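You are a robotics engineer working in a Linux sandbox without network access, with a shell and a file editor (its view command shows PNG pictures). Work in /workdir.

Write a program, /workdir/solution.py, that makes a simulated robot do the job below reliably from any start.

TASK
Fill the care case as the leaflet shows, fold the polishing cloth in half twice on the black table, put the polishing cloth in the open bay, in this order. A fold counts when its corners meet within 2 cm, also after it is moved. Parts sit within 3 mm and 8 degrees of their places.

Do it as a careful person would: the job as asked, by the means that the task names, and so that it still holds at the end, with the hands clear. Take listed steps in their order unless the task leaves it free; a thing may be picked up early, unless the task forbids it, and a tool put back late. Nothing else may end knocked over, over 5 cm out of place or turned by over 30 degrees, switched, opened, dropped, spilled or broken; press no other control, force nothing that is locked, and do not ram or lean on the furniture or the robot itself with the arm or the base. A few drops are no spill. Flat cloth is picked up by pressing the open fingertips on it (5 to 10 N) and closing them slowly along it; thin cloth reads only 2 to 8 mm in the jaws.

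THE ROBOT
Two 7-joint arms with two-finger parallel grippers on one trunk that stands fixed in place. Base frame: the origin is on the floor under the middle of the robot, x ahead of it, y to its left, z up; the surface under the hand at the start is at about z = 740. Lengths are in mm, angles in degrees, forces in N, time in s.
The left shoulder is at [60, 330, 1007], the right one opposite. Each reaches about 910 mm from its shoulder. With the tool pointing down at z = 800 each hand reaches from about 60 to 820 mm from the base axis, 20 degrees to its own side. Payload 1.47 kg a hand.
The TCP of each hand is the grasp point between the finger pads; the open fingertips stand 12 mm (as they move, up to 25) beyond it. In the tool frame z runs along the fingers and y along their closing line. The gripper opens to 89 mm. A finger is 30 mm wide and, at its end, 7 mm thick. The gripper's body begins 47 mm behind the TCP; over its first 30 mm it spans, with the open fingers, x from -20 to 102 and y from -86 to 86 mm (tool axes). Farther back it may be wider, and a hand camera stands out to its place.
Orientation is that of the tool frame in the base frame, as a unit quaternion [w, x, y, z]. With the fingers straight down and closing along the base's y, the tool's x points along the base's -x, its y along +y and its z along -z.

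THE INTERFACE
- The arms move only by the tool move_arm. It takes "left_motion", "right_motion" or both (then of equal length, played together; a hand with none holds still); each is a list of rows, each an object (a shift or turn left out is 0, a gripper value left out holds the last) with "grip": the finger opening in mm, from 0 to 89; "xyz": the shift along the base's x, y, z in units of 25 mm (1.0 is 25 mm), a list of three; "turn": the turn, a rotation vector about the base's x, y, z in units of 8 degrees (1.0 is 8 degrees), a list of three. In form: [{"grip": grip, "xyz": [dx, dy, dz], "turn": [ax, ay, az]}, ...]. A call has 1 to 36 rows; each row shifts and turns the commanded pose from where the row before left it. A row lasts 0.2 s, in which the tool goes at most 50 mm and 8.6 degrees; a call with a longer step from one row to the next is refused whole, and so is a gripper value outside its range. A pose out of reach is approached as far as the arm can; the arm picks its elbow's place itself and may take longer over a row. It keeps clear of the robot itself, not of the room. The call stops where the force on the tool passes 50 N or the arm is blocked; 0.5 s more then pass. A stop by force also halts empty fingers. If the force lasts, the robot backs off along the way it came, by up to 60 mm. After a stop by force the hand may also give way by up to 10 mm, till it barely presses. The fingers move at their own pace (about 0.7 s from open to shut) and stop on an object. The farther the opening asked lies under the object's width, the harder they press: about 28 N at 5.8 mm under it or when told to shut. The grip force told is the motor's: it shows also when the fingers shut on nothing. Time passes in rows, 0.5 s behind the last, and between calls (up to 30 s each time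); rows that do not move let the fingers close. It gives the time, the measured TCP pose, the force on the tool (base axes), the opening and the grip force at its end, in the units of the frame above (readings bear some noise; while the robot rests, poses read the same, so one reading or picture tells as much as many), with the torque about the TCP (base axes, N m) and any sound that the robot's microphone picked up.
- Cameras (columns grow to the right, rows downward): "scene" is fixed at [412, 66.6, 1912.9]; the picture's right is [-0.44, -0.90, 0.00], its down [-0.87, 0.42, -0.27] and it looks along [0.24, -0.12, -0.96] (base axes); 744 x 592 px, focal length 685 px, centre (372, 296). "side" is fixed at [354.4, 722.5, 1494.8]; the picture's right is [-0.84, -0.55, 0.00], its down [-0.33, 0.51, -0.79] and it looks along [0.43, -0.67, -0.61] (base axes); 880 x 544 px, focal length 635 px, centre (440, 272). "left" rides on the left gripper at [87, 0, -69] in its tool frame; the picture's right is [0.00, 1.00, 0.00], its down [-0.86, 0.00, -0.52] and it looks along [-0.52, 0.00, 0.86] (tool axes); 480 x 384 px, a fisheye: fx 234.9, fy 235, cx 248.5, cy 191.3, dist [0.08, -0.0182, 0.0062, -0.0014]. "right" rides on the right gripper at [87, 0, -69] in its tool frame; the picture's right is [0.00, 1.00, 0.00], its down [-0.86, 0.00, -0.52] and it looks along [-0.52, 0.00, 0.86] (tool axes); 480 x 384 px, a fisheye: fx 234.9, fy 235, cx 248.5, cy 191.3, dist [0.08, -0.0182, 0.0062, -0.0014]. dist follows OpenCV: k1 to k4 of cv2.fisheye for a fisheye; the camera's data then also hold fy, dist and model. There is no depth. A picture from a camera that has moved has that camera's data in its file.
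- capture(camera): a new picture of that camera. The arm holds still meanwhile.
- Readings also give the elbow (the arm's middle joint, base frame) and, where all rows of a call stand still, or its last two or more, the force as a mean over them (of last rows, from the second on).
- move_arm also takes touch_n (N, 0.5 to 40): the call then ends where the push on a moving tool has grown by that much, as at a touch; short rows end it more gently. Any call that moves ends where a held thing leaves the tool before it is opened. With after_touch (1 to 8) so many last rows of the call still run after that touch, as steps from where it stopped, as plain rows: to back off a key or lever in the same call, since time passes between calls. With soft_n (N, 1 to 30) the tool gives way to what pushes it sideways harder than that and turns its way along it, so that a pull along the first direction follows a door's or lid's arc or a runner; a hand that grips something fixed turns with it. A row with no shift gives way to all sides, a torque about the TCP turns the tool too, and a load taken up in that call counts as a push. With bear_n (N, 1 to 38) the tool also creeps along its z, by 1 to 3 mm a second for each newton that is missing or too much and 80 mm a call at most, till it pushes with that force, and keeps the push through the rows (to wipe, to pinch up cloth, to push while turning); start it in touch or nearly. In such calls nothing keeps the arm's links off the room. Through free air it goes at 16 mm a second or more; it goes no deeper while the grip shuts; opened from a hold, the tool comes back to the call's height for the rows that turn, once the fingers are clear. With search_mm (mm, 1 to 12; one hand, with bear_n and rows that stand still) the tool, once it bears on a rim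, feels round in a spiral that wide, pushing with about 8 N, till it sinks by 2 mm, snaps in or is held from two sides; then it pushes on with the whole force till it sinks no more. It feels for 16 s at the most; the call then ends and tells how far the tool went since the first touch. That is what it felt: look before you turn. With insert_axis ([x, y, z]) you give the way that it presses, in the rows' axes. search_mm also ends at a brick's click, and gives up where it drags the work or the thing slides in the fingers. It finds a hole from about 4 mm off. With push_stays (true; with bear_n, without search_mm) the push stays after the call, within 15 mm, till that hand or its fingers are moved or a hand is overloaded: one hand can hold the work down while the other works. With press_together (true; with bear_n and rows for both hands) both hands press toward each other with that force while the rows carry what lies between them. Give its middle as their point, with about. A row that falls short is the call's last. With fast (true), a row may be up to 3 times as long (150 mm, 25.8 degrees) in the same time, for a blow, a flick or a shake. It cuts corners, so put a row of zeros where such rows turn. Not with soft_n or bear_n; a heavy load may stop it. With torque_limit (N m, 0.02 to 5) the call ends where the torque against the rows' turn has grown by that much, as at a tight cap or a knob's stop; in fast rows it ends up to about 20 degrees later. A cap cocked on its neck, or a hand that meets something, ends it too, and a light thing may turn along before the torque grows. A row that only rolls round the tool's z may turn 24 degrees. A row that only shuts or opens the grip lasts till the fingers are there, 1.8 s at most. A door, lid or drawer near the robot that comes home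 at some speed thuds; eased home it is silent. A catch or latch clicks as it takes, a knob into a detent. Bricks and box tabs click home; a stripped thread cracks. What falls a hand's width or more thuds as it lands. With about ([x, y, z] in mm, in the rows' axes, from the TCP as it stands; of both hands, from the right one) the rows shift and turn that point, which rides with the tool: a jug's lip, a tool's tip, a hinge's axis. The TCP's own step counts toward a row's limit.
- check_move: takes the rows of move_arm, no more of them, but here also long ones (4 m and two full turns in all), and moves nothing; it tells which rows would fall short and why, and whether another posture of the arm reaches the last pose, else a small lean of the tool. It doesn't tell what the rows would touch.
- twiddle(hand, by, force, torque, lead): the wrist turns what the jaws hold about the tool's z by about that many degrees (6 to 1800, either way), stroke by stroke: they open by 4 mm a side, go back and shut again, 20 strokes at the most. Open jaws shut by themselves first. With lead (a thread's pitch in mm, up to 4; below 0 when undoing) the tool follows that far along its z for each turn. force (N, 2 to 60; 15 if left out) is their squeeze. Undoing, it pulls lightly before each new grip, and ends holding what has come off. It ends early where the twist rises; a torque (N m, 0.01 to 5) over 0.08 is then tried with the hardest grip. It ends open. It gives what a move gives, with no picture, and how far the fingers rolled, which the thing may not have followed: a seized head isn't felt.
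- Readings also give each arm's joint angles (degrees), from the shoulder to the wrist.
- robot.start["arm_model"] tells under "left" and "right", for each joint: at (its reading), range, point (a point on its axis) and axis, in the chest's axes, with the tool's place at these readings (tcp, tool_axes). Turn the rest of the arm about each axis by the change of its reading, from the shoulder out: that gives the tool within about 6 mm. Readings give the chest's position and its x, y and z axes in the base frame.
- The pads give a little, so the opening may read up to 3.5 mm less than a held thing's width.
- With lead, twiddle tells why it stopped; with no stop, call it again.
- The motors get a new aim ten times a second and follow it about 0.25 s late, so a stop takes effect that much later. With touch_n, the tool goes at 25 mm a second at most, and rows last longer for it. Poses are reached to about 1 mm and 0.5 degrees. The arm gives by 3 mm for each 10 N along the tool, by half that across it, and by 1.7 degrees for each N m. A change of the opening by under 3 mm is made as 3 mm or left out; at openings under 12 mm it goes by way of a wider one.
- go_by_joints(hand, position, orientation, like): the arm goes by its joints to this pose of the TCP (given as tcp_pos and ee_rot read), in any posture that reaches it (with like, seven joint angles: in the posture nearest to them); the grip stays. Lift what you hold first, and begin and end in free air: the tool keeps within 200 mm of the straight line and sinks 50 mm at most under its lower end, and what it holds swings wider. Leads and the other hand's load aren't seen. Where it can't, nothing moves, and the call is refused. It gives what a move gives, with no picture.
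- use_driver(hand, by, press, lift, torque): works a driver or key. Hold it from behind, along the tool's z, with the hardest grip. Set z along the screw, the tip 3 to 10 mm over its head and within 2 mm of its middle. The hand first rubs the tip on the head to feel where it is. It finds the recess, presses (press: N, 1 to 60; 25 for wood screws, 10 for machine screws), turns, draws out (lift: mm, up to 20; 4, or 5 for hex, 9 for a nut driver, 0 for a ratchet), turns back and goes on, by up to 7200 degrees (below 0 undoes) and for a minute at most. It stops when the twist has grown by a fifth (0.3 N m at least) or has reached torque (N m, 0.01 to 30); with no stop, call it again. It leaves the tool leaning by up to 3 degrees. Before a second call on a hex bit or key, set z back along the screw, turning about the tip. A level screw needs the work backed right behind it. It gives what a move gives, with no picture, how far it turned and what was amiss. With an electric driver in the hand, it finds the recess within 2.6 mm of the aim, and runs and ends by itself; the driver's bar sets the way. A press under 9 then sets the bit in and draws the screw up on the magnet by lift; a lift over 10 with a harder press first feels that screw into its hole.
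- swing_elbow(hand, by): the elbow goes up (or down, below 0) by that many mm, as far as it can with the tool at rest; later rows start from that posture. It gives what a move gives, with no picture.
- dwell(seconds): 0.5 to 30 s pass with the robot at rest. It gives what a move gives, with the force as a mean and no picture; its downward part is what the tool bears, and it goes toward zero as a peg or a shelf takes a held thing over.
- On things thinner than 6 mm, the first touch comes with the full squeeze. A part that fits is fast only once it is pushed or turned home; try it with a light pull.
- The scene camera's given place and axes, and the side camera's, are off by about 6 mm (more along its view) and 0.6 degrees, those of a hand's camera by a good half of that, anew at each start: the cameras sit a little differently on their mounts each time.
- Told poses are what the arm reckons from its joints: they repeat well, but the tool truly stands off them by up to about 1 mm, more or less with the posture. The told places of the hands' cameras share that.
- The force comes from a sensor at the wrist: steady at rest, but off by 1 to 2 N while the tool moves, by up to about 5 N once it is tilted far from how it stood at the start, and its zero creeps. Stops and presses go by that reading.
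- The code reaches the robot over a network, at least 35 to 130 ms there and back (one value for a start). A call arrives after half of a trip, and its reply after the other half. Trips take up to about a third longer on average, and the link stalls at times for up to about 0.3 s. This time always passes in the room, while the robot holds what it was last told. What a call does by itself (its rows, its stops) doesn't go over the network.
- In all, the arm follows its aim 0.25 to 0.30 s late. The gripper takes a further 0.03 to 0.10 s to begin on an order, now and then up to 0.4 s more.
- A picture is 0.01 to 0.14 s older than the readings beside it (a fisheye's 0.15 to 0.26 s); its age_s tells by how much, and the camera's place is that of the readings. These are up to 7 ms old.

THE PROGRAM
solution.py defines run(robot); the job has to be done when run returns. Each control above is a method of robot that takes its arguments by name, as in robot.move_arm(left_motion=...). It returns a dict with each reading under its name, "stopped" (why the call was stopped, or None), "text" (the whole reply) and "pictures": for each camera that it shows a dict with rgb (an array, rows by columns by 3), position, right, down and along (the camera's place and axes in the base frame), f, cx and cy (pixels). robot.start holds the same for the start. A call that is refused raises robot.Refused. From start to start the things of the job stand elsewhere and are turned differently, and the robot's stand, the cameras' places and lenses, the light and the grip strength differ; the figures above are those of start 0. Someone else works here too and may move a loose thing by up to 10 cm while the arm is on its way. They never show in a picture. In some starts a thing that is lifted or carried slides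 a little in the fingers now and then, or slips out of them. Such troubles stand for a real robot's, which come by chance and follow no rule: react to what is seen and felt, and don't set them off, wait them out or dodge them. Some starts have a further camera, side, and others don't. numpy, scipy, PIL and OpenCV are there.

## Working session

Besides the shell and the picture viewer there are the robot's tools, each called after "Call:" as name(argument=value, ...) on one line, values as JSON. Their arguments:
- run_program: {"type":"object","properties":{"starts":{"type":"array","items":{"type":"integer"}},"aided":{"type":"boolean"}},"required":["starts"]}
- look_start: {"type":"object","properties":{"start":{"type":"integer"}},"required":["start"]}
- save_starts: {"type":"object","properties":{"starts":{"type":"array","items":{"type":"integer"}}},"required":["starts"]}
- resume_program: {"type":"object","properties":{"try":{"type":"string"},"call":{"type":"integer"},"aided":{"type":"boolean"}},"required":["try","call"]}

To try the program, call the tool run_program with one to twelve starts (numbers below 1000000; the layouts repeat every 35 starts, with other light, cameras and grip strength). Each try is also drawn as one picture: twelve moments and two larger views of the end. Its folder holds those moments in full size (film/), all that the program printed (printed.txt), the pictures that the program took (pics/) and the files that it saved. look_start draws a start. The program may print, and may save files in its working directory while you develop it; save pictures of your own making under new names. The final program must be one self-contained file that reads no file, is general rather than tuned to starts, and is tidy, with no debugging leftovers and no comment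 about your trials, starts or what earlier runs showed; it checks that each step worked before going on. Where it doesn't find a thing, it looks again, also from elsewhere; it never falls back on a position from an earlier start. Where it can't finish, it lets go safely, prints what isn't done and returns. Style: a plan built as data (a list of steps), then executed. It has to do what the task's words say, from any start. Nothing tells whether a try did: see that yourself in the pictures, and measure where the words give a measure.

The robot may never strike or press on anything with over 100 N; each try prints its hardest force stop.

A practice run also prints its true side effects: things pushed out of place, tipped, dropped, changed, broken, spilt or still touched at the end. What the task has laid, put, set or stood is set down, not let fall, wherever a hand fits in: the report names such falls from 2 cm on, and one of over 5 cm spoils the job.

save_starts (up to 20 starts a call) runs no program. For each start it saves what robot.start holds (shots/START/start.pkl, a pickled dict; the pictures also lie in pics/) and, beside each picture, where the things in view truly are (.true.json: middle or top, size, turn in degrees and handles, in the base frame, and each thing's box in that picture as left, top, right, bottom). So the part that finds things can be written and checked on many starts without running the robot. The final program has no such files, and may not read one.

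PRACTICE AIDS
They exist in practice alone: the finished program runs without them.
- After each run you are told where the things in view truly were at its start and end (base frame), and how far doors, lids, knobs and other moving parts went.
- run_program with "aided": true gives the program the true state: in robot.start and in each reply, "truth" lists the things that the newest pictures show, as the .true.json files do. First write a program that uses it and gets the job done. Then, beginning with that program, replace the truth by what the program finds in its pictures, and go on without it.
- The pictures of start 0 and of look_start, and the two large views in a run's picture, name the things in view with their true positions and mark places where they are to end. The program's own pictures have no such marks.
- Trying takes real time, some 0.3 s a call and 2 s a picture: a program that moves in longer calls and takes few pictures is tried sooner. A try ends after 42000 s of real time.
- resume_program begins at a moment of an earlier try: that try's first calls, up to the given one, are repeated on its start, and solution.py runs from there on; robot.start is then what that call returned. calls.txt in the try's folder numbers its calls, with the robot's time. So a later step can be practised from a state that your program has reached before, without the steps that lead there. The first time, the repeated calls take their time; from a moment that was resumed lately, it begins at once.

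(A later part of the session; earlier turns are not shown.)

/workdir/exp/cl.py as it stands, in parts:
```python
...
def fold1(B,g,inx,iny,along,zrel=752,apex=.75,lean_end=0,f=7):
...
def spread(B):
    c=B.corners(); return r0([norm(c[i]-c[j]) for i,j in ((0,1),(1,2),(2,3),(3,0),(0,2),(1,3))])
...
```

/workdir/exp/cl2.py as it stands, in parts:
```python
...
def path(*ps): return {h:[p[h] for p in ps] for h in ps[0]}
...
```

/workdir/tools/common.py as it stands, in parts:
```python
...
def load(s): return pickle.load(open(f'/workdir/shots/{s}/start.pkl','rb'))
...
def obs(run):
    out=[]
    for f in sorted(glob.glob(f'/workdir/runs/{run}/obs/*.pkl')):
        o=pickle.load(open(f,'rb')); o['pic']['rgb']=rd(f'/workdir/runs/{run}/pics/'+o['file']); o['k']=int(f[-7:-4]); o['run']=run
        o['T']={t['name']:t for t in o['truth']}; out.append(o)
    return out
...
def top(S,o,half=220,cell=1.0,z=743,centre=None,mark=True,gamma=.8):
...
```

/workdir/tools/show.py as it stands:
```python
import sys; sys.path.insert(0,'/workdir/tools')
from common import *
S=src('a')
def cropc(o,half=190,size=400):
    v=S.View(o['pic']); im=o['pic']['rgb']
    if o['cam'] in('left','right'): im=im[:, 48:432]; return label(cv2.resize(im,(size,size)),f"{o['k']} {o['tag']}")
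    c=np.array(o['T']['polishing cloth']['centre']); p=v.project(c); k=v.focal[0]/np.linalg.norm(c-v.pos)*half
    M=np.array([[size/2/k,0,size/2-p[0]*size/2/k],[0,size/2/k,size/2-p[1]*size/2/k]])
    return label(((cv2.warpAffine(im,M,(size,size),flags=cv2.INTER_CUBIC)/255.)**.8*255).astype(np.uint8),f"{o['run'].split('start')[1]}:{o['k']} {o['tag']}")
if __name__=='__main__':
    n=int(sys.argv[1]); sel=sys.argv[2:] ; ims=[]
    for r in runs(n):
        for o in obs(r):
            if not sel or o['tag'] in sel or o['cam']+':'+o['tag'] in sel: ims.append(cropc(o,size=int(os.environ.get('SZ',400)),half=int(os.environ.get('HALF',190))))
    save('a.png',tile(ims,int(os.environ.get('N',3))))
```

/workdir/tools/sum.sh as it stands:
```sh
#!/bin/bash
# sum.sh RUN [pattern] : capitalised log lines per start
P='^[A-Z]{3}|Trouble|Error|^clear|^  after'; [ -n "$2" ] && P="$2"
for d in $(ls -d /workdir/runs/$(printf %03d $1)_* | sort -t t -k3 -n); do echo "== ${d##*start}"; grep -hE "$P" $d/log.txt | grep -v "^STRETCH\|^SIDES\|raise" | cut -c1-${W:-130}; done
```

Call:
run_program(starts=[1,36,71,4,39,22,13,16,20,23,8,6], aided=true)

```text
start 1: the program ran to its end; ended at 129 s after 58 calls; force stops 0; side effects: care cloth is still touched; picture: runs/012_start1/film.png
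truly, at the start (base frame, mm): care case middle [668.0, -293.0, 760.0], turned 107.0 degrees; groove wash bottle middle [569.0, 278.0, 789.0], turned 128.0 degrees; stylus drops vial middle [530.0, 510.0, 770.0], turned -6.0 degrees; bubble level middle [627.0, 426.0, 756.0], turned 90.0 degrees; singles adapter middle [445.0, 291.0, 759.0], turned -22.0 degrees; tip putty pot middle [752.0, 194.0, 760.0], turned 25.0 degrees; groove brush middle [443.0, 471.0, 759.0], turned -10.0 degrees; polishing cloth middle [600.0, 55.0, 756.0], its own corners [[579.0, 166.0, 741.0], [599.0, 69.0, 741.0], [704.0, -52.0, 741.0], [492.0, 5.0, 741.0]], 30% lying open; black table top [750.0, -20.0, 740.0], turned -90.0 degrees; open bay top [727.0, -275.0, 748.0], turned 107.0 degrees
truly, at the end (base frame, mm): care case middle [668.0, -293.0, 760.0], turned 107.0 degrees; groove wash bottle middle [424.0, 580.0, 789.0], turned 120.0 degrees; stylus drops vial middle [530.0, 510.0, 770.0], turned -6.0 degrees; bubble level middle [627.0, 426.0, 756.0], turned 90.0 degrees; singles adapter middle [494.0, 580.0, 759.0], turned -20.0 degrees; tip putty pot middle [565.0, 580.0, 760.0], turned 24.0 degrees; groove brush middle [443.0, 471.0, 759.0], turned -10.0 degrees; polishing cloth middle [541.0, -56.0, 841.0], its own corners [[624.0, -87.0, 782.0], [588.0, -45.0, 774.0], [594.0, -45.0, 773.0], [609.0, -70.0, 783.0]], 10% lying open; black table top [750.0, -20.0, 740.0], turned -90.0 degrees; open bay top [727.0, -275.0, 748.0], turned 107.0 degrees; care kit leaflet middle [983.0, -17.0, 873.0], turned -91.0 degrees

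start 36: the program ran to its end; ended at 167 s after 77 calls; force stops 0; side effects: none; picture: runs/012_start36/film.png
truly, at the start (base frame, mm): care case middle [668.0, -293.0, 760.0], turned 107.0 degrees; groove wash bottle middle [569.0, 278.0, 789.0], turned 128.0 degrees; stylus drops vial middle [530.0, 510.0, 770.0], turned -6.0 degrees; bubble level middle [627.0, 426.0, 756.0], turned 90.0 degrees; singles adapter middle [445.0, 291.0, 759.0], turned -22.0 degrees; tip putty pot middle [752.0, 194.0, 760.0], turned 25.0 degrees; groove brush middle [443.0, 471.0, 759.0], turned -10.0 degrees; polishing cloth middle [600.0, 55.0, 756.0], its own corners [[579.0, 166.0, 741.0], [599.0, 69.0, 741.0], [704.0, -52.0, 741.0], [492.0, 5.0, 741.0]], 30% lying open; black table top [750.0, -20.0, 740.0], turned -90.0 degrees; open bay top [727.0, -275.0, 748.0], turned 107.0 degrees
truly, at the end (base frame, mm): care case middle [668.0, -293.0, 760.0], turned 107.0 degrees; groove wash bottle middle [425.0, 580.0, 789.0], turned 128.0 degrees; stylus drops vial middle [530.0, 510.0, 770.0], turned -6.0 degrees; bubble level middle [627.0, 426.0, 756.0], turned 90.0 degrees; singles adapter middle [495.0, 579.0, 759.0], turned -20.0 degrees; tip putty pot middle [565.0, 580.0, 760.0], turned 24.0 degrees; groove brush middle [443.0, 471.0, 759.0], turned -10.0 degrees; polishing cloth middle [503.0, 43.0, 759.0], its own corners [[477.0, -69.0, 741.0], [457.0, 41.0, 741.0], [547.0, 38.0, 748.0], [577.0, 31.0, 763.0]], 26% lying open; black table top [750.0, -20.0, 740.0], turned -90.0 degrees; open bay top [727.0, -275.0, 748.0], turned 107.0 degrees

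start 71: the program ran to its end; ended at 132 s after 58 calls; force stops 0; side effects: care cloth is still touched; picture: runs/012_start71/film.png
truly, at the start (base frame, mm): care case middle [669.0, -293.0, 760.0], turned 107.0 degrees; groove wash bottle middle [569.0, 278.0, 789.0], turned 128.0 degrees; stylus drops vial middle [530.0, 510.0, 770.0], turned -6.0 degrees; bubble level middle [627.0, 426.0, 756.0], turned 90.0 degrees; singles adapter middle [445.0, 291.0, 759.0], turned -22.0 degrees; tip putty pot middle [752.0, 194.0, 760.0], turned 25.0 degrees; groove brush middle [443.0, 471.0, 759.0], turned -10.0 degrees; polishing cloth middle [600.0, 55.0, 756.0], its own corners [[579.0, 166.0, 741.0], [599.0, 69.0, 741.0], [704.0, -52.0, 741.0], [492.0, 5.0, 741.0]], 30% lying open; black table top [750.0, -20.0, 740.0], turned -90.0 degrees; open bay top [727.0, -274.0, 748.0], turned 107.0 degrees
truly, at the end (base frame, mm): care case middle [669.0, -293.0, 760.0], turned 107.0 degrees; groove wash bottle middle [425.0, 580.0, 789.0], turned 128.0 degrees; stylus drops vial middle [530.0, 510.0, 770.0], turned -6.0 degrees; bubble level middle [627.0, 426.0, 756.0], turned 90.0 degrees; singles adapter middle [494.0, 580.0, 759.0], turned -20.0 degrees; tip putty pot middle [564.0, 579.0, 760.0], turned 23.0 degrees; groove brush middle [443.0, 471.0, 759.0], turned -10.0 degrees; polishing cloth middle [542.0, -35.0, 804.0], its own corners [[609.0, -113.0, 741.0], [553.0, 130.0, 741.0], [595.0, -71.0, 773.0], [591.0, -75.0, 774.0]], 21% lying open; black table top [750.0, -20.0, 740.0], turned -90.0 degrees; open bay top [727.0, -274.0, 748.0], turned 107.0 degrees; care kit leaflet middle [983.0, -17.0, 873.0], turned -91.0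 degrees

start 4: the program ran to its end; ended at 149 s after 70 calls; force stops 0; side effects: care cloth is still touched; picture: runs/012_start4/film.png
truly, at the start (base frame, mm): care case middle [553.0, -411.0, 760.0], turned 54.0 degrees; groove wash bottle middle [396.0, 152.0, 789.0], turned 54.0 degrees; stylus drops vial middle [419.0, 318.0, 770.0], turned -127.0 degrees; bubble level middle [356.0, -14.0, 756.0], turned 114.0 degrees; singles adapter middle [640.0, 108.0, 759.0], turned -142.0 degrees; tip putty pot middle [377.0, 381.0, 760.0], turned 174.0 degrees; groove brush middle [574.0, 203.0, 759.0], turned -36.0 degrees; polishing cloth middle [500.0, 5.0, 756.0], its own corners [[479.0, 116.0, 741.0], [499.0, 19.0, 741.0], [604.0, -102.0, 741.0], [392.0, -45.0, 741.0]], 30% lying open; black table top [650.0, -70.0, 740.0], turned -90.0 degrees; open bay top [603.0, -447.0, 748.0], turned 54.0 degrees
truly, at the end (base frame, mm): care case middle [553.0, -411.0, 760.0], turned 54.0 degrees; groove wash bottle middle [324.0, 530.0, 789.0], turned 52.0 degrees; stylus drops vial middle [395.0, 530.0, 770.0], turned -127.0 degrees; bubble level middle [465.0, 528.0, 756.0], turned 114.0 degrees; singles adapter middle [534.0, 530.0, 759.0], turned -144.0 degrees; tip putty pot middle [377.0, 381.0, 760.0], turned 174.0 degrees; groove brush middle [325.0, 449.0, 759.0], turned -36.0 degrees; polishing cloth middle [423.0, 42.0, 843.0], its own corners [[479.0, 33.0, 766.0], [480.0, 51.0, 766.0], [492.0, 51.0, 767.0], [473.0, 35.0, 771.0]], 7% lying open; black table top [650.0, -70.0, 740.0], turned -90.0 degrees; open bay top [603.0, -447.0, 748.0], turned 54.0 degrees; care kit leaflet middle [873.0, 38.0, 873.0], turned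 -96.0 degrees

start 39: the program ran to its end; ended at 153 s after 74 calls; force stops 0; side effects: care cloth is still touched; picture: runs/012_start39/film.png
truly, at the start (base frame, mm): care case middle [553.0, -411.0, 760.0], turned 54.0 degrees; groove wash bottle middle [396.0, 152.0, 789.0], turned 54.0 degrees; stylus drops vial middle [419.0, 318.0, 770.0], turned -127.0 degrees; bubble level middle [356.0, -14.0, 756.0], turned 114.0 degrees; singles adapter middle [640.0, 108.0, 759.0], turned -142.0 degrees; tip putty pot middle [376.0, 382.0, 760.0], turned 174.0 degrees; groove brush middle [574.0, 203.0, 759.0], turned -36.0 degrees; polishing cloth middle [500.0, 5.0, 756.0], its own corners [[479.0, 116.0, 741.0], [499.0, 19.0, 741.0], [604.0, -102.0, 741.0], [392.0, -45.0, 741.0]], 30% lying open; black table top [650.0, -70.0, 740.0], turned -90.0 degrees; open bay top [603.0, -447.0, 748.0], turned 54.0 degrees
truly, at the end (base frame, mm): care case middle [553.0, -411.0, 760.0], turned 54.0 degrees; groove wash bottle middle [325.0, 530.0, 789.0], turned 52.0 degrees; stylus drops vial middle [394.0, 529.0, 770.0], turned -126.0 degrees; bubble level middle [463.0, 529.0, 756.0], turned 114.0 degrees; singles adapter middle [532.0, 529.0, 759.0], turned -144.0 degrees; tip putty pot middle [376.0, 382.0, 760.0], turned 174.0 degrees; groove brush middle [324.0, 450.0, 759.0], turned -36.0 degrees; polishing cloth middle [424.0, 44.0, 844.0], its own corners [[503.0, 43.0, 793.0], [468.0, 42.0, 779.0], [503.0, 56.0, 774.0], [487.0, 40.0, 788.0]], 9% lying open; black table top [650.0, -70.0, 740.0], turned -90.0 degrees; open bay top [603.0, -447.0, 748.0], turned 54.0 degrees; care kit leaflet middle [873.0, 38.0, 873.0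], turned -96.0 degrees

start 22: the program ran to its end; ended at 139 s after 76 calls; force stops 0; side effects: care cloth is still touched; picture: runs/012_start22/film.png
truly, at the start (base frame, mm): care case middle [528.0, -340.0, 760.0], turned 113.0 degrees; groove wash bottle middle [385.0, 226.0, 789.0], turned 29.0 degrees; stylus drops vial middle [692.0, 294.0, 770.0], turned 89.0 degrees; bubble level middle [576.0, 281.0, 756.0], turned -16.0 degrees; singles adapter middle [348.0, 297.0, 759.0], turned 142.0 degrees; tip putty pot middle [585.0, 475.0, 760.0], turned 130.0 degrees; groove brush middle [728.0, 120.0, 759.0], turned -16.0 degrees; polishing cloth middle [500.0, 5.0, 756.0], its own corners [[479.0, 116.0, 741.0], [499.0, 19.0, 741.0], [604.0, -102.0, 741.0], [392.0, -45.0, 741.0]], 30% lying open; black table top [650.0, -70.0, 740.0], turned -90.0 degrees; open bay top [584.0, -316.0, 748.0], turned 113.0 degrees; care kit leaflet middle [857.0, -135.0, 873.0], turned -93.0 degrees
truly, at the end (base frame, mm): care case middle [528.0, -340.0, 760.0], turned 113.0 degrees; groove wash bottle middle [325.0, 530.0, 789.0], turned 29.0 degrees; stylus drops vial middle [395.0, 530.0, 770.0], turned 90.0 degrees; bubble level middle [465.0, 531.0, 756.0], turned -16.0 degrees; singles adapter middle [325.0, 450.0, 759.0], turned 140.0 degrees; tip putty pot middle [585.0, 475.0, 760.0], turned 130.0 degrees; groove brush middle [534.0, 530.0, 759.0], turned -17.0 degrees; polishing cloth middle [413.0, 42.0, 832.0], its own corners [[458.0, 28.0, 745.0], [435.0, 67.0, 741.0], [476.0, 60.0, 758.0], [471.0, 27.0, 759.0]], 10% lying open; black table top [650.0, -70.0, 740.0], turned -90.0 degrees; open bay top [584.0,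 -316.0, 748.0], turned 113.0 degrees

start 13: the program ran to its end; ended at 166 s after 75 calls; force stops 0; side effects: none; picture: runs/012_start13/film.png
truly, at the start (base frame, mm): care case middle [631.0, -365.0, 760.0], turned -139.0 degrees; groove wash bottle middle [671.0, 424.0, 789.0], turned 23.0 degrees; stylus drops vial middle [658.0, 188.0, 770.0], turned -42.0 degrees; bubble level middle [502.0, 407.0, 756.0], turned -62.0 degrees; singles adapter middle [397.0, 112.0, 759.0], turned -97.0 degrees; tip putty pot middle [599.0, 399.0, 760.0], turned 77.0 degrees; groove brush middle [428.0, 499.0, 759.0], turned -85.0 degrees; polishing cloth middle [602.0, 91.0, 757.0], its own corners [[580.0, 206.0, 741.0], [590.0, 96.0, 741.0], [710.0, 2.0, 741.0], [507.0, 62.0, 741.0]], 28% lying open; black table top [700.0, 30.0, 740.0], turned -90.0 degrees; open bay top [591.0, -318.0, 748.0], turned -139.0 degrees
truly, at the end (base frame, mm): care case middle [631.0, -365.0, 760.0], turned -139.0 degrees; groove wash bottle middle [671.0, 424.0, 789.0], turned 23.0 degrees; stylus drops vial middle [375.0, 630.0, 770.0], turned -46.0 degrees; bubble level middle [502.0, 407.0, 756.0], turned -62.0 degrees; singles adapter middle [447.0, 629.0, 759.0], turned -96.0 degrees; tip putty pot middle [599.0, 399.0, 760.0], turned 77.0 degrees; groove brush middle [428.0, 499.0, 759.0], turned -85.0 degrees; polishing cloth middle [482.0, 129.0, 751.0], its own corners [[541.0, 45.0, 748.0], [494.0, 39.0, 742.0], [554.0, 42.0, 743.0], [499.0, 75.0, 749.0]], 26% lying open; black table top [700.0, 30.0, 740.0], turned -90.0 degrees; open bay top [591.0, -318.0, 748.0], turned -139.0 degrees

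start 16: the program ran to its end; ended at 189 s after 93 calls; force stops 0; side effects: none; picture: runs/012_start16/film.png
truly, at the start (base frame, mm): care case middle [647.0, -325.0, 760.0], turned -101.0 degrees; groove wash bottle middle [655.0, 257.0, 789.0], turned -107.0 degrees; stylus drops vial middle [661.0, 151.0, 770.0], turned -95.0 degrees; bubble level middle [507.0, 268.0, 756.0], turned -156.0 degrees; singles adapter middle [457.0, 410.0, 759.0], turned 103.0 degrees; tip putty pot middle [584.0, 304.0, 760.0], turned 41.0 degrees; groove brush middle [424.0, 294.0, 759.0], turned -100.0 degrees; polishing cloth middle [547.0, 35.0, 759.0], its own corners [[520.0, 149.0, 741.0], [543.0, 56.0, 741.0], [651.0, -69.0, 741.0], [453.0, 19.0, 741.0]], 29% lying open; black table top [700.0, -20.0, 740.0], turned -90.0 degrees; open bay top [587.0, -314.0, 748.0], turned -101.0 degrees; care kit leaflet middle [841.0, 114.0, 873.0], turned -93.0 degrees
truly, at the end (base frame, mm): care case middle [647.0, -325.0, 760.0], turned -101.0 degrees; groove wash bottle middle [374.0, 581.0, 789.0], turned -108.0 degrees; stylus drops vial middle [445.0, 581.0, 770.0], turned -95.0 degrees; bubble level middle [505.0, 585.0, 756.0], turned -154.0 degrees; singles adapter middle [457.0, 410.0, 759.0], turned 103.0 degrees; tip putty pot middle [584.0, 580.0, 760.0], turned 41.0 degrees; groove brush middle [375.0, 500.0, 759.0], turned -100.0 degrees; polishing cloth middle [473.0, 71.0, 757.0], its own corners [[503.0, 63.0, 741.0], [489.0, 91.0, 741.0], [542.0, 17.0, 741.0], [517.0, 22.0, 776.0]], 23% lying open; black table top [700.0, -20.0, 740.0], turned -90.0 degrees; open bay top [587.0, -314.0, 748.0], turned -101.0 degrees

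start 20: the program ran to its end; ended at 128 s after 62 calls; force stops 0; side effects: none; picture: runs/012_start20/film.png
truly, at the start (base frame, mm): care case middle [650.0, -338.0, 760.0], turned -173.0 degrees; groove wash bottle middle [592.0, -18.0, 789.0], turned 163.0 degrees; stylus drops vial middle [431.0, 368.0, 770.0], turned -36.0 degrees; bubble level middle [527.0, 204.0, 756.0], turned 123.0 degrees; singles adapter middle [721.0, 350.0, 759.0], turned -40.0 degrees; tip putty pot middle [377.0, 149.0, 760.0], turned -67.0 degrees; groove brush middle [675.0, 214.0, 759.0], turned 168.0 degrees; polishing cloth middle [497.0, -10.0, 759.0], its own corners [[472.0, 114.0, 741.0], [488.0, 13.0, 741.0], [593.0, -124.0, 741.0], [415.0, -30.0, 741.0]], 26% lying open; black table top [650.0, -70.0, 740.0], turned -90.0 degrees; open bay top [643.0, -277.0, 748.0], turned -173.0 degrees
truly, at the end (base frame, mm): care case middle [650.0, -338.0, 760.0], turned -173.0 degrees; groove wash bottle middle [325.0, 530.0, 789.0], turned 161.0 degrees; stylus drops vial middle [431.0, 368.0, 770.0], turned -36.0 degrees; bubble level middle [395.0, 529.0, 756.0], turned 124.0 degrees; singles adapter middle [721.0, 350.0, 759.0], turned -40.0 degrees; tip putty pot middle [465.0, 531.0, 760.0], turned -66.0 degrees; groove brush middle [534.0, 531.0, 759.0], turned 168.0 degrees; polishing cloth middle [416.0, 34.0, 744.0], its own corners [[472.0, -124.0, 741.0], [488.0, 170.0, 741.0], [492.0, 189.0, 741.0], [493.0, -106.0, 744.0]], 51% lying open; black table top [650.0, -70.0, 740.0], turned -90.0 degrees; open bay top [643.0, -277.0, 748.0], turned -173.0 degrees

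start 23: the program ran to its end; ended at 66 s after 35 calls; force stops 0; side effects: care cloth is still touched; picture: runs/012_start23/film.png
truly, at the start (base frame, mm): care case middle [642.0, -293.0, 760.0], turned 134.0 degrees; groove wash bottle middle [524.0, 404.0, 789.0], turned 85.0 degrees; stylus drops vial middle [548.0, 133.0, 770.0], turned 155.0 degrees; bubble level middle [802.0, 242.0, 756.0], turned -151.0 degrees; singles adapter middle [531.0, 241.0, 759.0], turned -4.0 degrees; tip putty pot middle [647.0, 279.0, 760.0], turned -46.0 degrees; groove brush middle [680.0, 424.0, 759.0], turned 37.0 degrees; polishing cloth middle [623.0, 68.0, 758.0], its own corners [[616.0, 194.0, 741.0], [593.0, 74.0, 749.0], [715.0, -52.0, 741.0], [525.0, 58.0, 741.0]], 29% lying open; black table top [750.0, -20.0, 740.0], turned -90.0 degrees; open bay top [686.0, -251.0, 748.0], turned 134.0 degrees
truly, at the end (base frame, mm): care case middle [642.0, -293.0, 760.0], turned 134.0 degrees; groove wash bottle middle [524.0, 404.0, 789.0], turned 85.0 degrees; stylus drops vial middle [425.0, 581.0, 770.0], turned 154.0 degrees; bubble level middle [498.0, 582.0, 756.0], turned -153.0 degrees; singles adapter middle [565.0, 580.0, 759.0], turned 0.0 degrees; tip putty pot middle [676.0, 589.0, 754.0], turned -59.0 degrees; groove brush middle [680.0, 424.0, 759.0], turned 37.0 degrees; polishing cloth middle [654.0, 155.0, 767.0], its own corners [[578.0, 178.0, 741.0], [631.0, 93.0, 752.0], [699.0, 233.0, 798.0], [703.0, 46.0, 743.0]], 23% lying open; black table top [750.0, -20.0, 740.0], turned -90.0 degrees; open bay top [686.0, -251.0, 748.0], turned 134.0 degrees; care kit leaflet middle [962.0, -62.0, 873.0], turned -91.0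 degrees

start 8: the program ran to its end; ended at 173 s after 83 calls; force stops 0; side effects: none; picture: runs/012_start8/film.png
truly, at the start (base frame, mm): care case middle [673.0, -273.0, 760.0], turned 19.0 degrees; groove wash bottle middle [614.0, 468.0, 789.0], turned -74.0 degrees; stylus drops vial middle [480.0, 73.0, 770.0], turned -110.0 degrees; bubble level middle [759.0, 297.0, 756.0], turned 19.0 degrees; singles adapter middle [530.0, 228.0, 759.0], turned 104.0 degrees; tip putty pot middle [607.0, 357.0, 760.0], turned 91.0 degrees; groove brush middle [472.0, 507.0, 759.0], turned 51.0 degrees; polishing cloth middle [617.0, 133.0, 759.0], its own corners [[592.0, 246.0, 741.0], [604.0, 152.0, 741.0], [721.0, 57.0, 741.0], [527.0, 112.0, 741.0]], 26% lying open; black table top [750.0, 80.0, 740.0], turned -90.0 degrees; open bay top [693.0, -331.0, 748.0], turned 19.0 degrees
truly, at the end (base frame, mm): care case middle [673.0, -273.0, 760.0], turned 19.0 degrees; groove wash bottle middle [614.0, 468.0, 789.0], turned -74.0 degrees; stylus drops vial middle [424.0, 679.0, 770.0], turned -110.0 degrees; bubble level middle [494.0, 679.0, 756.0], turned 19.0 degrees; singles adapter middle [563.0, 680.0, 759.0], turned 105.0 degrees; tip putty pot middle [636.0, 680.0, 760.0], turned 91.0 degrees; groove brush middle [472.0, 507.0, 759.0], turned 51.0 degrees; polishing cloth middle [541.0, 126.0, 751.0], its own corners [[647.0, 5.0, 741.0], [493.0, 216.0, 744.0], [598.0, 90.0, 743.0], [594.0, 87.0, 745.0]], 32% lying open; black table top [750.0, 80.0, 740.0], turned -90.0 degrees; open bay top [693.0, -331.0, 748.0], turned 19.0 degrees

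start 6: the program ran to its end; ended at 189 s after 93 calls; force stops 0; side effects: none; picture: runs/012_start6/film.png
truly, at the start (base frame, mm): care case middle [561.0, -441.0, 760.0], turned -163.0 degrees; groove wash bottle middle [439.0, 283.0, 789.0], turned -110.0 degrees; stylus drops vial middle [728.0, 19.0, 770.0], turned 132.0 degrees; bubble level middle [391.0, 193.0, 756.0], turned 0.0 degrees; singles adapter middle [631.0, 353.0, 759.0], turned -158.0 degrees; tip putty pot middle [408.0, 89.0, 760.0], turned -75.0 degrees; groove brush middle [641.0, 201.0, 759.0], turned -72.0 degrees; polishing cloth middle [547.0, -52.0, 757.0], its own corners [[515.0, 60.0, 741.0], [537.0, -28.0, 741.0], [657.0, -147.0, 741.0], [467.0, -79.0, 741.0]], 26% lying open; black table top [700.0, -70.0, 740.0], turned -90.0 degrees; open bay top [543.0, -383.0, 748.0], turned -163.0 degrees
truly, at the end (base frame, mm): care case middle [561.0, -441.0, 760.0], turned -163.0 degrees; groove wash bottle middle [375.0, 530.0, 789.0], turned -109.0 degrees; stylus drops vial middle [448.0, 529.0, 770.0], turned 132.0 degrees; bubble level middle [516.0, 531.0, 756.0], turned 1.0 degrees; singles adapter middle [631.0, 353.0, 759.0], turned -158.0 degrees; tip putty pot middle [585.0, 531.0, 760.0], turned -74.0 degrees; groove brush middle [375.0, 450.0, 759.0], turned -72.0 degrees; polishing cloth middle [476.0, 90.0, 747.0], its own corners [[553.0, 9.0, 741.0], [515.0, 12.0, 741.0], [553.0, 22.0, 741.0], [546.0, 24.0, 747.0]], 25% lying open; black table top [700.0, -70.0, 740.0], turned -90.0 degrees; open bay top [543.0, -383.0, 748.0], turned -163.0 degrees
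```

```bash
cd /workdir; W=170 tools/sum.sh 12 | sed -e 's/, /,/g' -e 's/ \[\[.*\]\]\( [01]\.\)/\1/'
```

```text
== 1
LAID 0.97
SMOOTH [293,316,297,305,434,423] 1.0
PINCH1 76 10 [(2.4,[121,125]),(2.4,[124,121])]
HANG [2.4,2.4] [130,128,129,127]
FOLD1 [[2,5,2],[-1,3,4]] 749.0
VAR 80 13 45
PINCH2 80 13 3.6 [111,114,-125,-116]
<run_path>.Trouble: the left arm fell short of its aim
== 4
LAID 0.95
SMOOTH [293,314,297,317,436,428] 1.0
PINCH1 76 10 [(5.6,[125,119]),(2.4,[124,126])]
HANG [5.6,2.4] [127,125,130,127]
FOLD1 [[11,3,0],[-1,0,3]] 756.0
VAR 80 9 58
PINCH2 80 9 4.1 [116,117,-118,-110]
<run_path>.Trouble: the left arm fell short of its aim
== 6
LAID 0.96
SMOOTH [293,311,296,308,434,421] 1.0
PINCH1 76 10 [(2.4,[119,123]),(2.4,[123,124])]
HANG [2.4,2.4] [129,124,125,128]
FOLD1 [[2,7,3],[0,5,6]] 750.0
VAR 80 9 58
PINCH2 80 9 3.2 [109,114,-124,-109]
HANG [3.2] [117,118,115,108]
FOLD2 [32,17,13,15,21,27] 0.29 763.0
HANG [3.6] [137,136,133,120]
CARRY [38,39,9,18,13,34] 0.25 777.0
== 8
LAID 0.97
SMOOTH [293,310,293,313,434,421] 1.0
PINCH1 76 10 [(3.7,[118,124]),(2.5,[121,124])]
HANG [3.7,2.5] [131,124,128,128]
FOLD1 [[4,7,1],[2,6,2]] 765.0
VAR 42 15 45
LIFT the left arm fell short of its aim
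PINCH2 42 15 2.5 [137,129,-147,-127]
HANG [2.5] [169,159,137,134]
FOLD2 [291,169,6,124,128,172] 0.31 782.0
HANG [2.5] [149,146,117,120]
CARRY [261,164,5,98,98,164] 0.32 779.0
== 13
LAID 0.93
SMOOTH [294,267,293,317,407,419] 0.94
SMOOTH [296,272,296,317,408,426] 0.96
PINCH1 76 10 [(12.1,[124,121]),(2.3,[122,123])]
HANG [12.1,2.3] [127,128,132,125]
FOLD1 [[14,-7,5],[-3,-5,4]] 756.0
VAR 42 15 45
LIFT the left arm fell short of its aim
PINCH2 42 15 3.2 [133,123,-130,-133]
HANG [3.2] [141,146,131,136]
FOLD2 [24,55,27,12,33,32] 0.27 767.0
HANG [4.0] [104,126,123,94]
CARRY [48,60,64,52,14,37] 0.26 783.0
== 16
LAID 0.94
SMOOTH [289,309,295,299,434,409] 0.97
SMOOTH [290,311,297,312,435,421] 0.99
PINCH1 76 10 [(2.3,[119,123]),(2.3,[122,122])]
HANG [2.3,2.3] [128,125,127,125]
FOLD1 [[3,8,1],[-2,5,5]] 749.0
VAR 80 9 58
PINCH2 80 9 3.4 [109,113,-116,-109]
HANG [3.4] [118,117,118,117]
FOLD2 [7,13,27,18,15,16] 0.25 770.0
HANG [2.3] [149,145,136,131]
CARRY [31,91,43,56,60,82] 0.23 790.0
== 20
LAID 0.9
SMOOTH [294,314,280,295,431,405] 0.96
SMOOTH [292,311,280,308,431,411] 0.96
PINCH1 76 10 [(2.4,[121,125]),(10.1,[109,125])]
HANG [2.4,9.4] [110,125,128,123]
FOLD1 [[4,19,0],[21,18,3]] 770.0
VAR 80 13 45
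<run_path>.Trouble: the left arm fell short of its aim
== 22
clear singles adapter stopped in row 3 (left hand): the held thing left the tool; the commanded pose is now the measured one
LAID 0.96
SMOOTH [292,314,298,312,434,427] 1.0
PINCH1 76 10 [(3.6,[124,128]),(2.8,[123,122])]
HANG [3.6,2.8] [129,127,128,127]
FOLD1 [[8,4,1],[-1,0,4]] 763.0
VAR 42 15 70
LIFT the left arm fell short of its aim
PINCH2 42 15 2.8 [139,131,-139,-134]
<run_path>.Trouble: the left arm fell short of its aim
== 23
clear tip putty pot stopped in row 9 (left hand): the held thing left the tool; the commanded pose is now the measured one
AttributeError: 'NoneType' object has no attribute 'tip'
== 36
LAID 0.94
SMOOTH [293,315,297,302,434,420] 0.99
PINCH1 76 10 [(3.6,[123,126]),(2.5,[123,121])]
HANG [3.6,2.5] [127,128,128,125]
FOLD1 [[6,5,3],[0,3,5]] 765.0
VAR 42 15 70
LIFT the left arm fell short of its aim
PINCH2 42 15 2.1 [135,128,-146,-132]
HANG [2.1] [169,169,138,138]
FOLD2 [158,171,10,119,127,164] 0.31 785.0
HANG [6.5] [149,148,146,126]
CARRY [112,90,34,143,128,122] 0.26 788.0
== 39
LAID 0.94
SMOOTH [294,315,290,288,435,403] 0.98
SMOOTH [292,314,294,302,434,416] 1.0
PINCH1 76 10 [(2.9,[123,124]),(2.4,[123,120])]
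HANG [2.9,2.4] [128,118,127,121]
FOLD1 [[28,19,0],[-6,0,9]] 758.0
VAR 80 13 45
PINCH2 80 13 12.1 [99,111,-106,-106]
<run_path>.Trouble: the left arm fell short of its aim
== 71
LAID 0.96
SMOOTH [293,314,295,301,435,416] 0.99
PINCH1 76 10 [(3.1,[125,120]),(2.4,[123,120])]
HANG [3.1,2.4] [127,127,125,125]
FOLD1 [[7,5,2],[-1,4,4]] 756.0
VAR 42 15 45
LIFT the left arm fell short of its aim
PINCH2 42 15 2.4 [138,125,-146,-128]
<run_path>.Trouble: the left arm fell short of its aim
```

```bash
cd /workdir; for s in 71 4; do sed -n '/^VAR/,$p' runs/012_start$s/log.txt | cut -c1-330 | grep -v "^  File\|^    " | head -9; done; sed -n '/^VAR/,$p' runs/012_start20/log.txt | head -3 | cut -c1-330; SZ=300 N=4 HALF=150 python tools/show.py 12 pinched2 fold2
```

```text
VAR 42 15 45
  [115.2 r885] fold_2 l [547.9, 40.9, 788.7] y2 l0 F[0.0, -0.3, 0.5] g42.0  [[600, -106, 741], [585, 187, 741], [592, 192, 743], [599, -102, 745]] 0.5
  pic 8 left hover2
  [116.6 r891] press_close l [548.5, 41.0, 767.0] y2 l0 F[0.2, -0.1, 0.4] g42.0  [[600, -106, 741], [585, 187, 741], [592, 192, 743], [599, -102, 745]] 0.5
  [127.3 r998] press_close l [551.5, 38.5, 766.7] y2 l1 F[-0.1, 1.0, 15.5] g3.1  [[601, -103, 741], [588, 181, 741], [603, 168, 741], [602, -88, 745]] 0.46
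  [128.6 r1011] press_close l [548.6, 40.8, 766.8] y2 l0 F[1.1, -0.9, 2.7] g2.4  [[601, -103, 741], [588, 181, 741], [605, 168, 741], [603, -85, 744]] 0.47
LIFT the left arm fell short of its aim
PINCH2 42 15 2.4 [138, 125, -146, -128]
  pic 9 left pinched2
VAR 80 9 58
  [134.2 r955] fold_2 l [438.2, 49.3, 781.8] y0 l0 F[0.0, 0.2, 0.1] g79.9  [[498, -98, 741], [490, 196, 741], [501, 199, 741], [497, -98, 744]] 0.49
  pic 10 left hover2
  [135.6 r961] press_close l [438.7, 50.0, 760.3] y0 l0 F[0.0, 0.0, 0.0] g79.9  [[498, -98, 741], [490, 196, 741], [501, 199, 741], [497, -98, 744]] 0.49
  [145.0 r1078] press_close l [438.8, 48.0, 766.9] y0 l1 F[-0.8, -1.3, 8.7] g8.4  [[495, -69, 741], [493, 164, 741], [503, 165, 741], [491, -66, 744]] 0.39
  [146.3 r1091] press_close l [438.2, 49.4, 770.6] y0 l0 F[0.0, -0.4, 0.2] g4.1  [[487, -68, 741], [493, 166, 741], [503, 167, 741], [482, -60, 743]] 0.38
PINCH2 80 9 4.1 [116, 117, -118, -110]
  pic 11 left pinched2
  [148.9 r1120] drag_lay l [437.9, 44.0, 914.0] y0 l0 F[0.0, -0.1, -0.3] g4.1 left hand out of reach, approached as far as the arm can: row 8 (row 8: joint 1, 6 at its end (1 is at the shoulder); short by 25.0 mm and 0.0 degrees) [[480, 33, 767], [481, 49, 766], [492, 48, 767], [473, 35, 771]] 0.07
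VAR 80 13 45
  [128.3 r910] fold_2 l [441.4, 36.9, 805.6] y-1 l0 F[0.7, -0.3, 0.3] g79.4 left hand out of reach, approached as far as the arm can: row 7 (row 7: joint 1 at its end (1 is at the shoulder); short by 12.0 mm and 0.0 degrees) [[472, -124, 741], [488, 170, 741], [492, 189, 741], [493, -106, 744]] 0.51
Traceback (most recent call last):
```

View /workdir/view/a.png

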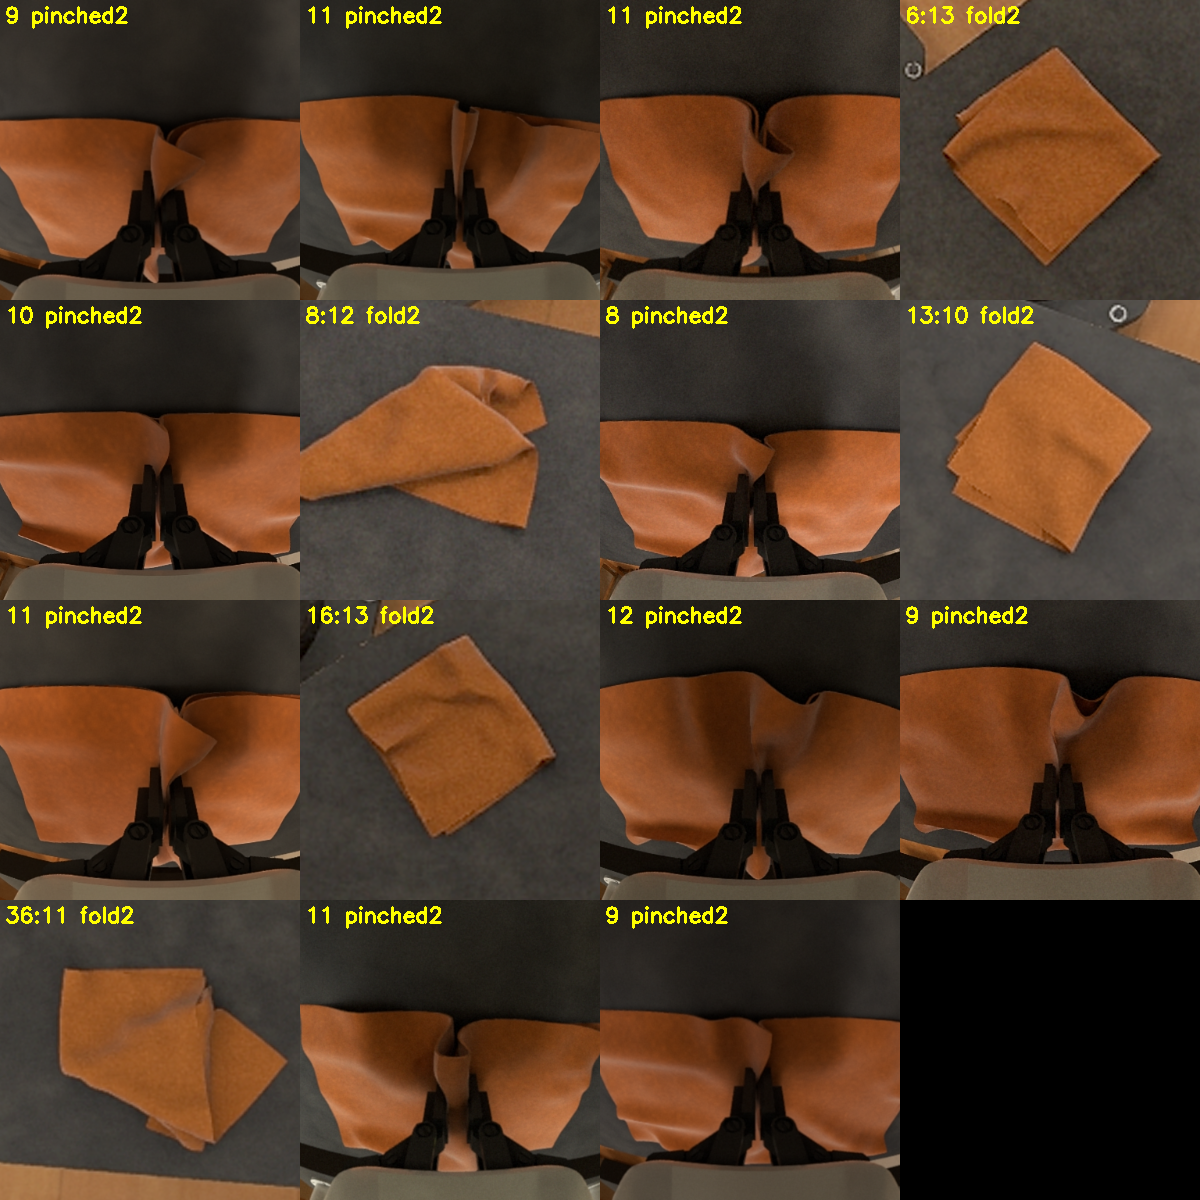

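```bash
cd /workdir
python - <<'E'
import sys; sys.path.insert(0,'/workdir/tools')
from common import *
s=load(0); am=s['arm_model']
for h in am: print(h,{k:np.round(np.array(v,float),2).tolist() for k,v in am[h].items()} if isinstance(am[h],dict) else am[h])
for r in ('012_start4','012_start16'):
  for o in obs(r)[-9:]:
    n=o['now']; print(r,o['tag'],[ (np.round(n[h+'_tcp_pos']).astype(int).tolist(),np.round(n[h+'_joint angles']).astype(int).tolist(),np.round(n[h+'_elbow']).astype(int).tolist()) for h in('left',)], np.round(n['right_joint angles']).astype(int).tolist())
E
```

```text
left {'at': [41.02, -9.29, -13.05, 119.1, -2.24, 70.03, -151.04], 'range': [[-175.0, 175.0], [-116.0, 118.0], [-175.0, 175.0], [-3.0, 181.0], [-175.0, 175.0], [-95.0, 178.0], [-175.0, 175.0]], 'point': [[60.0, 330.0, 0.0], [60.0, 330.0, 0.0], [24.3, 361.1, 289.2], [70.2, 336.9, 297.4], [376.6, 171.2, 252.9], [376.6, 171.2, 252.9], [443.0, 134.6, 155.8]], 'axis': [[0.0, 0.0, -1.0], [0.66, 0.75, 0.0], [0.12, -0.11, -0.99], [0.47, 0.88, -0.04], [-0.82, 0.45, 0.34], [0.48, 0.88, 0.0], [0.0, -0.0, 1.0]], 'slides': [0.0, 0.0, 0.0, 0.0, 0.0, 0.0, 0.0], 'tcp': [442.9, 134.7, 6.0], 'tool_axes': [[-1.0, -0.0, 0.0], [-0.0, 1.0, 0.0], [-0.0, 0.0, -1.0]]}
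right {'at': [84.35, -25.48, -49.86, 116.91, -19.47, 80.65, -139.2], 'range': [[-175.0, 175.0], [-116.0, 118.0], [-175.0, 175.0], [-3.0, 181.0], [-175.0, 175.0], [-95.0, 178.0], [-175.0, 175.0]], 'point': [[60.0, -330.0, 0.0], [60.0, -330.0, 0.0], [47.6, -455.4, 264.5], [90.5, -429.0, 279.1], [372.7, -220.6, 295.9], [372.7, -220.6, 295.9], [430.4, -171.0, 199.0]], 'axis': [[0.0, 0.0, 1.0], [-1.0, 0.1, 0.0], [-0.04, -0.43, 0.9], [-0.57, 0.75, 0.33], [0.75, 0.64, -0.16], [-0.65, 0.76, -0.0], [0.0, 0.0, -1.0]], 'slides': [0.0, 0.0, 0.0, 0.0, 0.0, 0.0, 0.0], 'tcp': [430.6, -170.9, 49.2], 'tool_axes': [[-1.0, 0.0, -0.0], [0.0, 1.0, 0.0], [0.0, 0.0, -1.0]]}
012_start4 cleared [([395, 530, 904], [-12, -11, -19, 139, -5, 51, -29], [49, 345, 1304])] [-4, -39, -13, 144, -9, 74, 8]
012_start4 cleared [([464, 530, 905], [-9, 1, -17, 127, 0, 52, -76], [110, 354, 1299])] [-4, -39, -13, 144, -9, 74, 8]
012_start4 cleared [([535, 530, 905], [-7, 13, -17, 113, 4, 55, -47], [170, 359, 1282])] [-4, -39, -13, 144, -9, 74, 8]
012_start4 cleared [([324, 450, 905], [-5, -34, -19, 157, -12, 56, -50], [-64, 335, 1278])] [-4, -39, -13, 144, -8, 74, 8]
012_start4 laid [([330, 430, 993], [1, -40, -17, 145, -11, 73, 11], [-89, 348, 1264])] [-9, -39, -10, 146, -6, 72, 5]
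012_start4 hang1 [([569, 181, 934], [34, 14, -19, 106, 5, 61, 103], [168, 278, 1279])] [30, 20, -5, 96, 2, 64, 114]
012_start4 fold1 [([330, 430, 1001], [81, -48, -63, 124, 138, -84, -127], [75, 536, 1221])] [130, 41, -157, 144, 15, 76, -16]
012_start4 hover2 [([438, 49, 782], [175, -69, -105, 95, 110, -74, -95], [342, 302, 1098])] [130, 41, -157, 144, 15, 76, -16]
012_start4 pinched2 [([438, 49, 771], [175, -72, -104, 95, 107, -75, -94], [346, 303, 1086])] [130, 41, -157, 144, 15, 76, -16]
012_start16 fold1 [([330, 430, 1000], [130, 41, -157, 144, 15, 76, -16], [-26, 196, 1259])] [130, 42, -157, 144, 16, 76, -16]
012_start16 hover2 [([487, 52, 782], [79, 35, -49, 117, 37, 45, 8], [136, 145, 1228])] [130, 42, -157, 144, 16, 76, -16]
012_start16 pinched2 [([486, 52, 770], [78, 36, -47, 117, 38, 44, 8], [140, 143, 1224])] [130, 42, -157, 144, 16, 76, -16]
012_start16 hang2 [([487, -63, 921], [83, 34, -52, 92, 28, 68, 26], [123, 146, 1232])] [130, 42, -157, 144, 16, 76, -16]
012_start16 fold2 [([330, 431, 1000], [39, -56, -42, 142, -34, 86, 35], [-90, 498, 1202])] [130, 42, -157, 144, 16, 76, -16]
012_start16 hover3 [([485, 140, 789], [72, 24, -48, 128, 29, 39, 4], [144, 196, 1259])] [130, 42, -157, 144, 16, 76, -16]
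012_start16 pinched3 [([485, 140, 773], [70, 26, -45, 128, 32, 37, 2], [151, 190, 1253])] [130, 42, -157, 144, 16, 76, -16]
012_start16 hang3 [([488, -35, 914], [81, 28, -49, 98, 23, 64, 26], [126, 169, 1248])] [130, 42, -157, 144, 16, 76, -16]
012_start16 fold3 [([330, 430, 1000], [35, -53, -40, 143, -31, 84, 32], [-94, 478, 1214])] [130, 42, -157, 144, 16, 76, -16]
```

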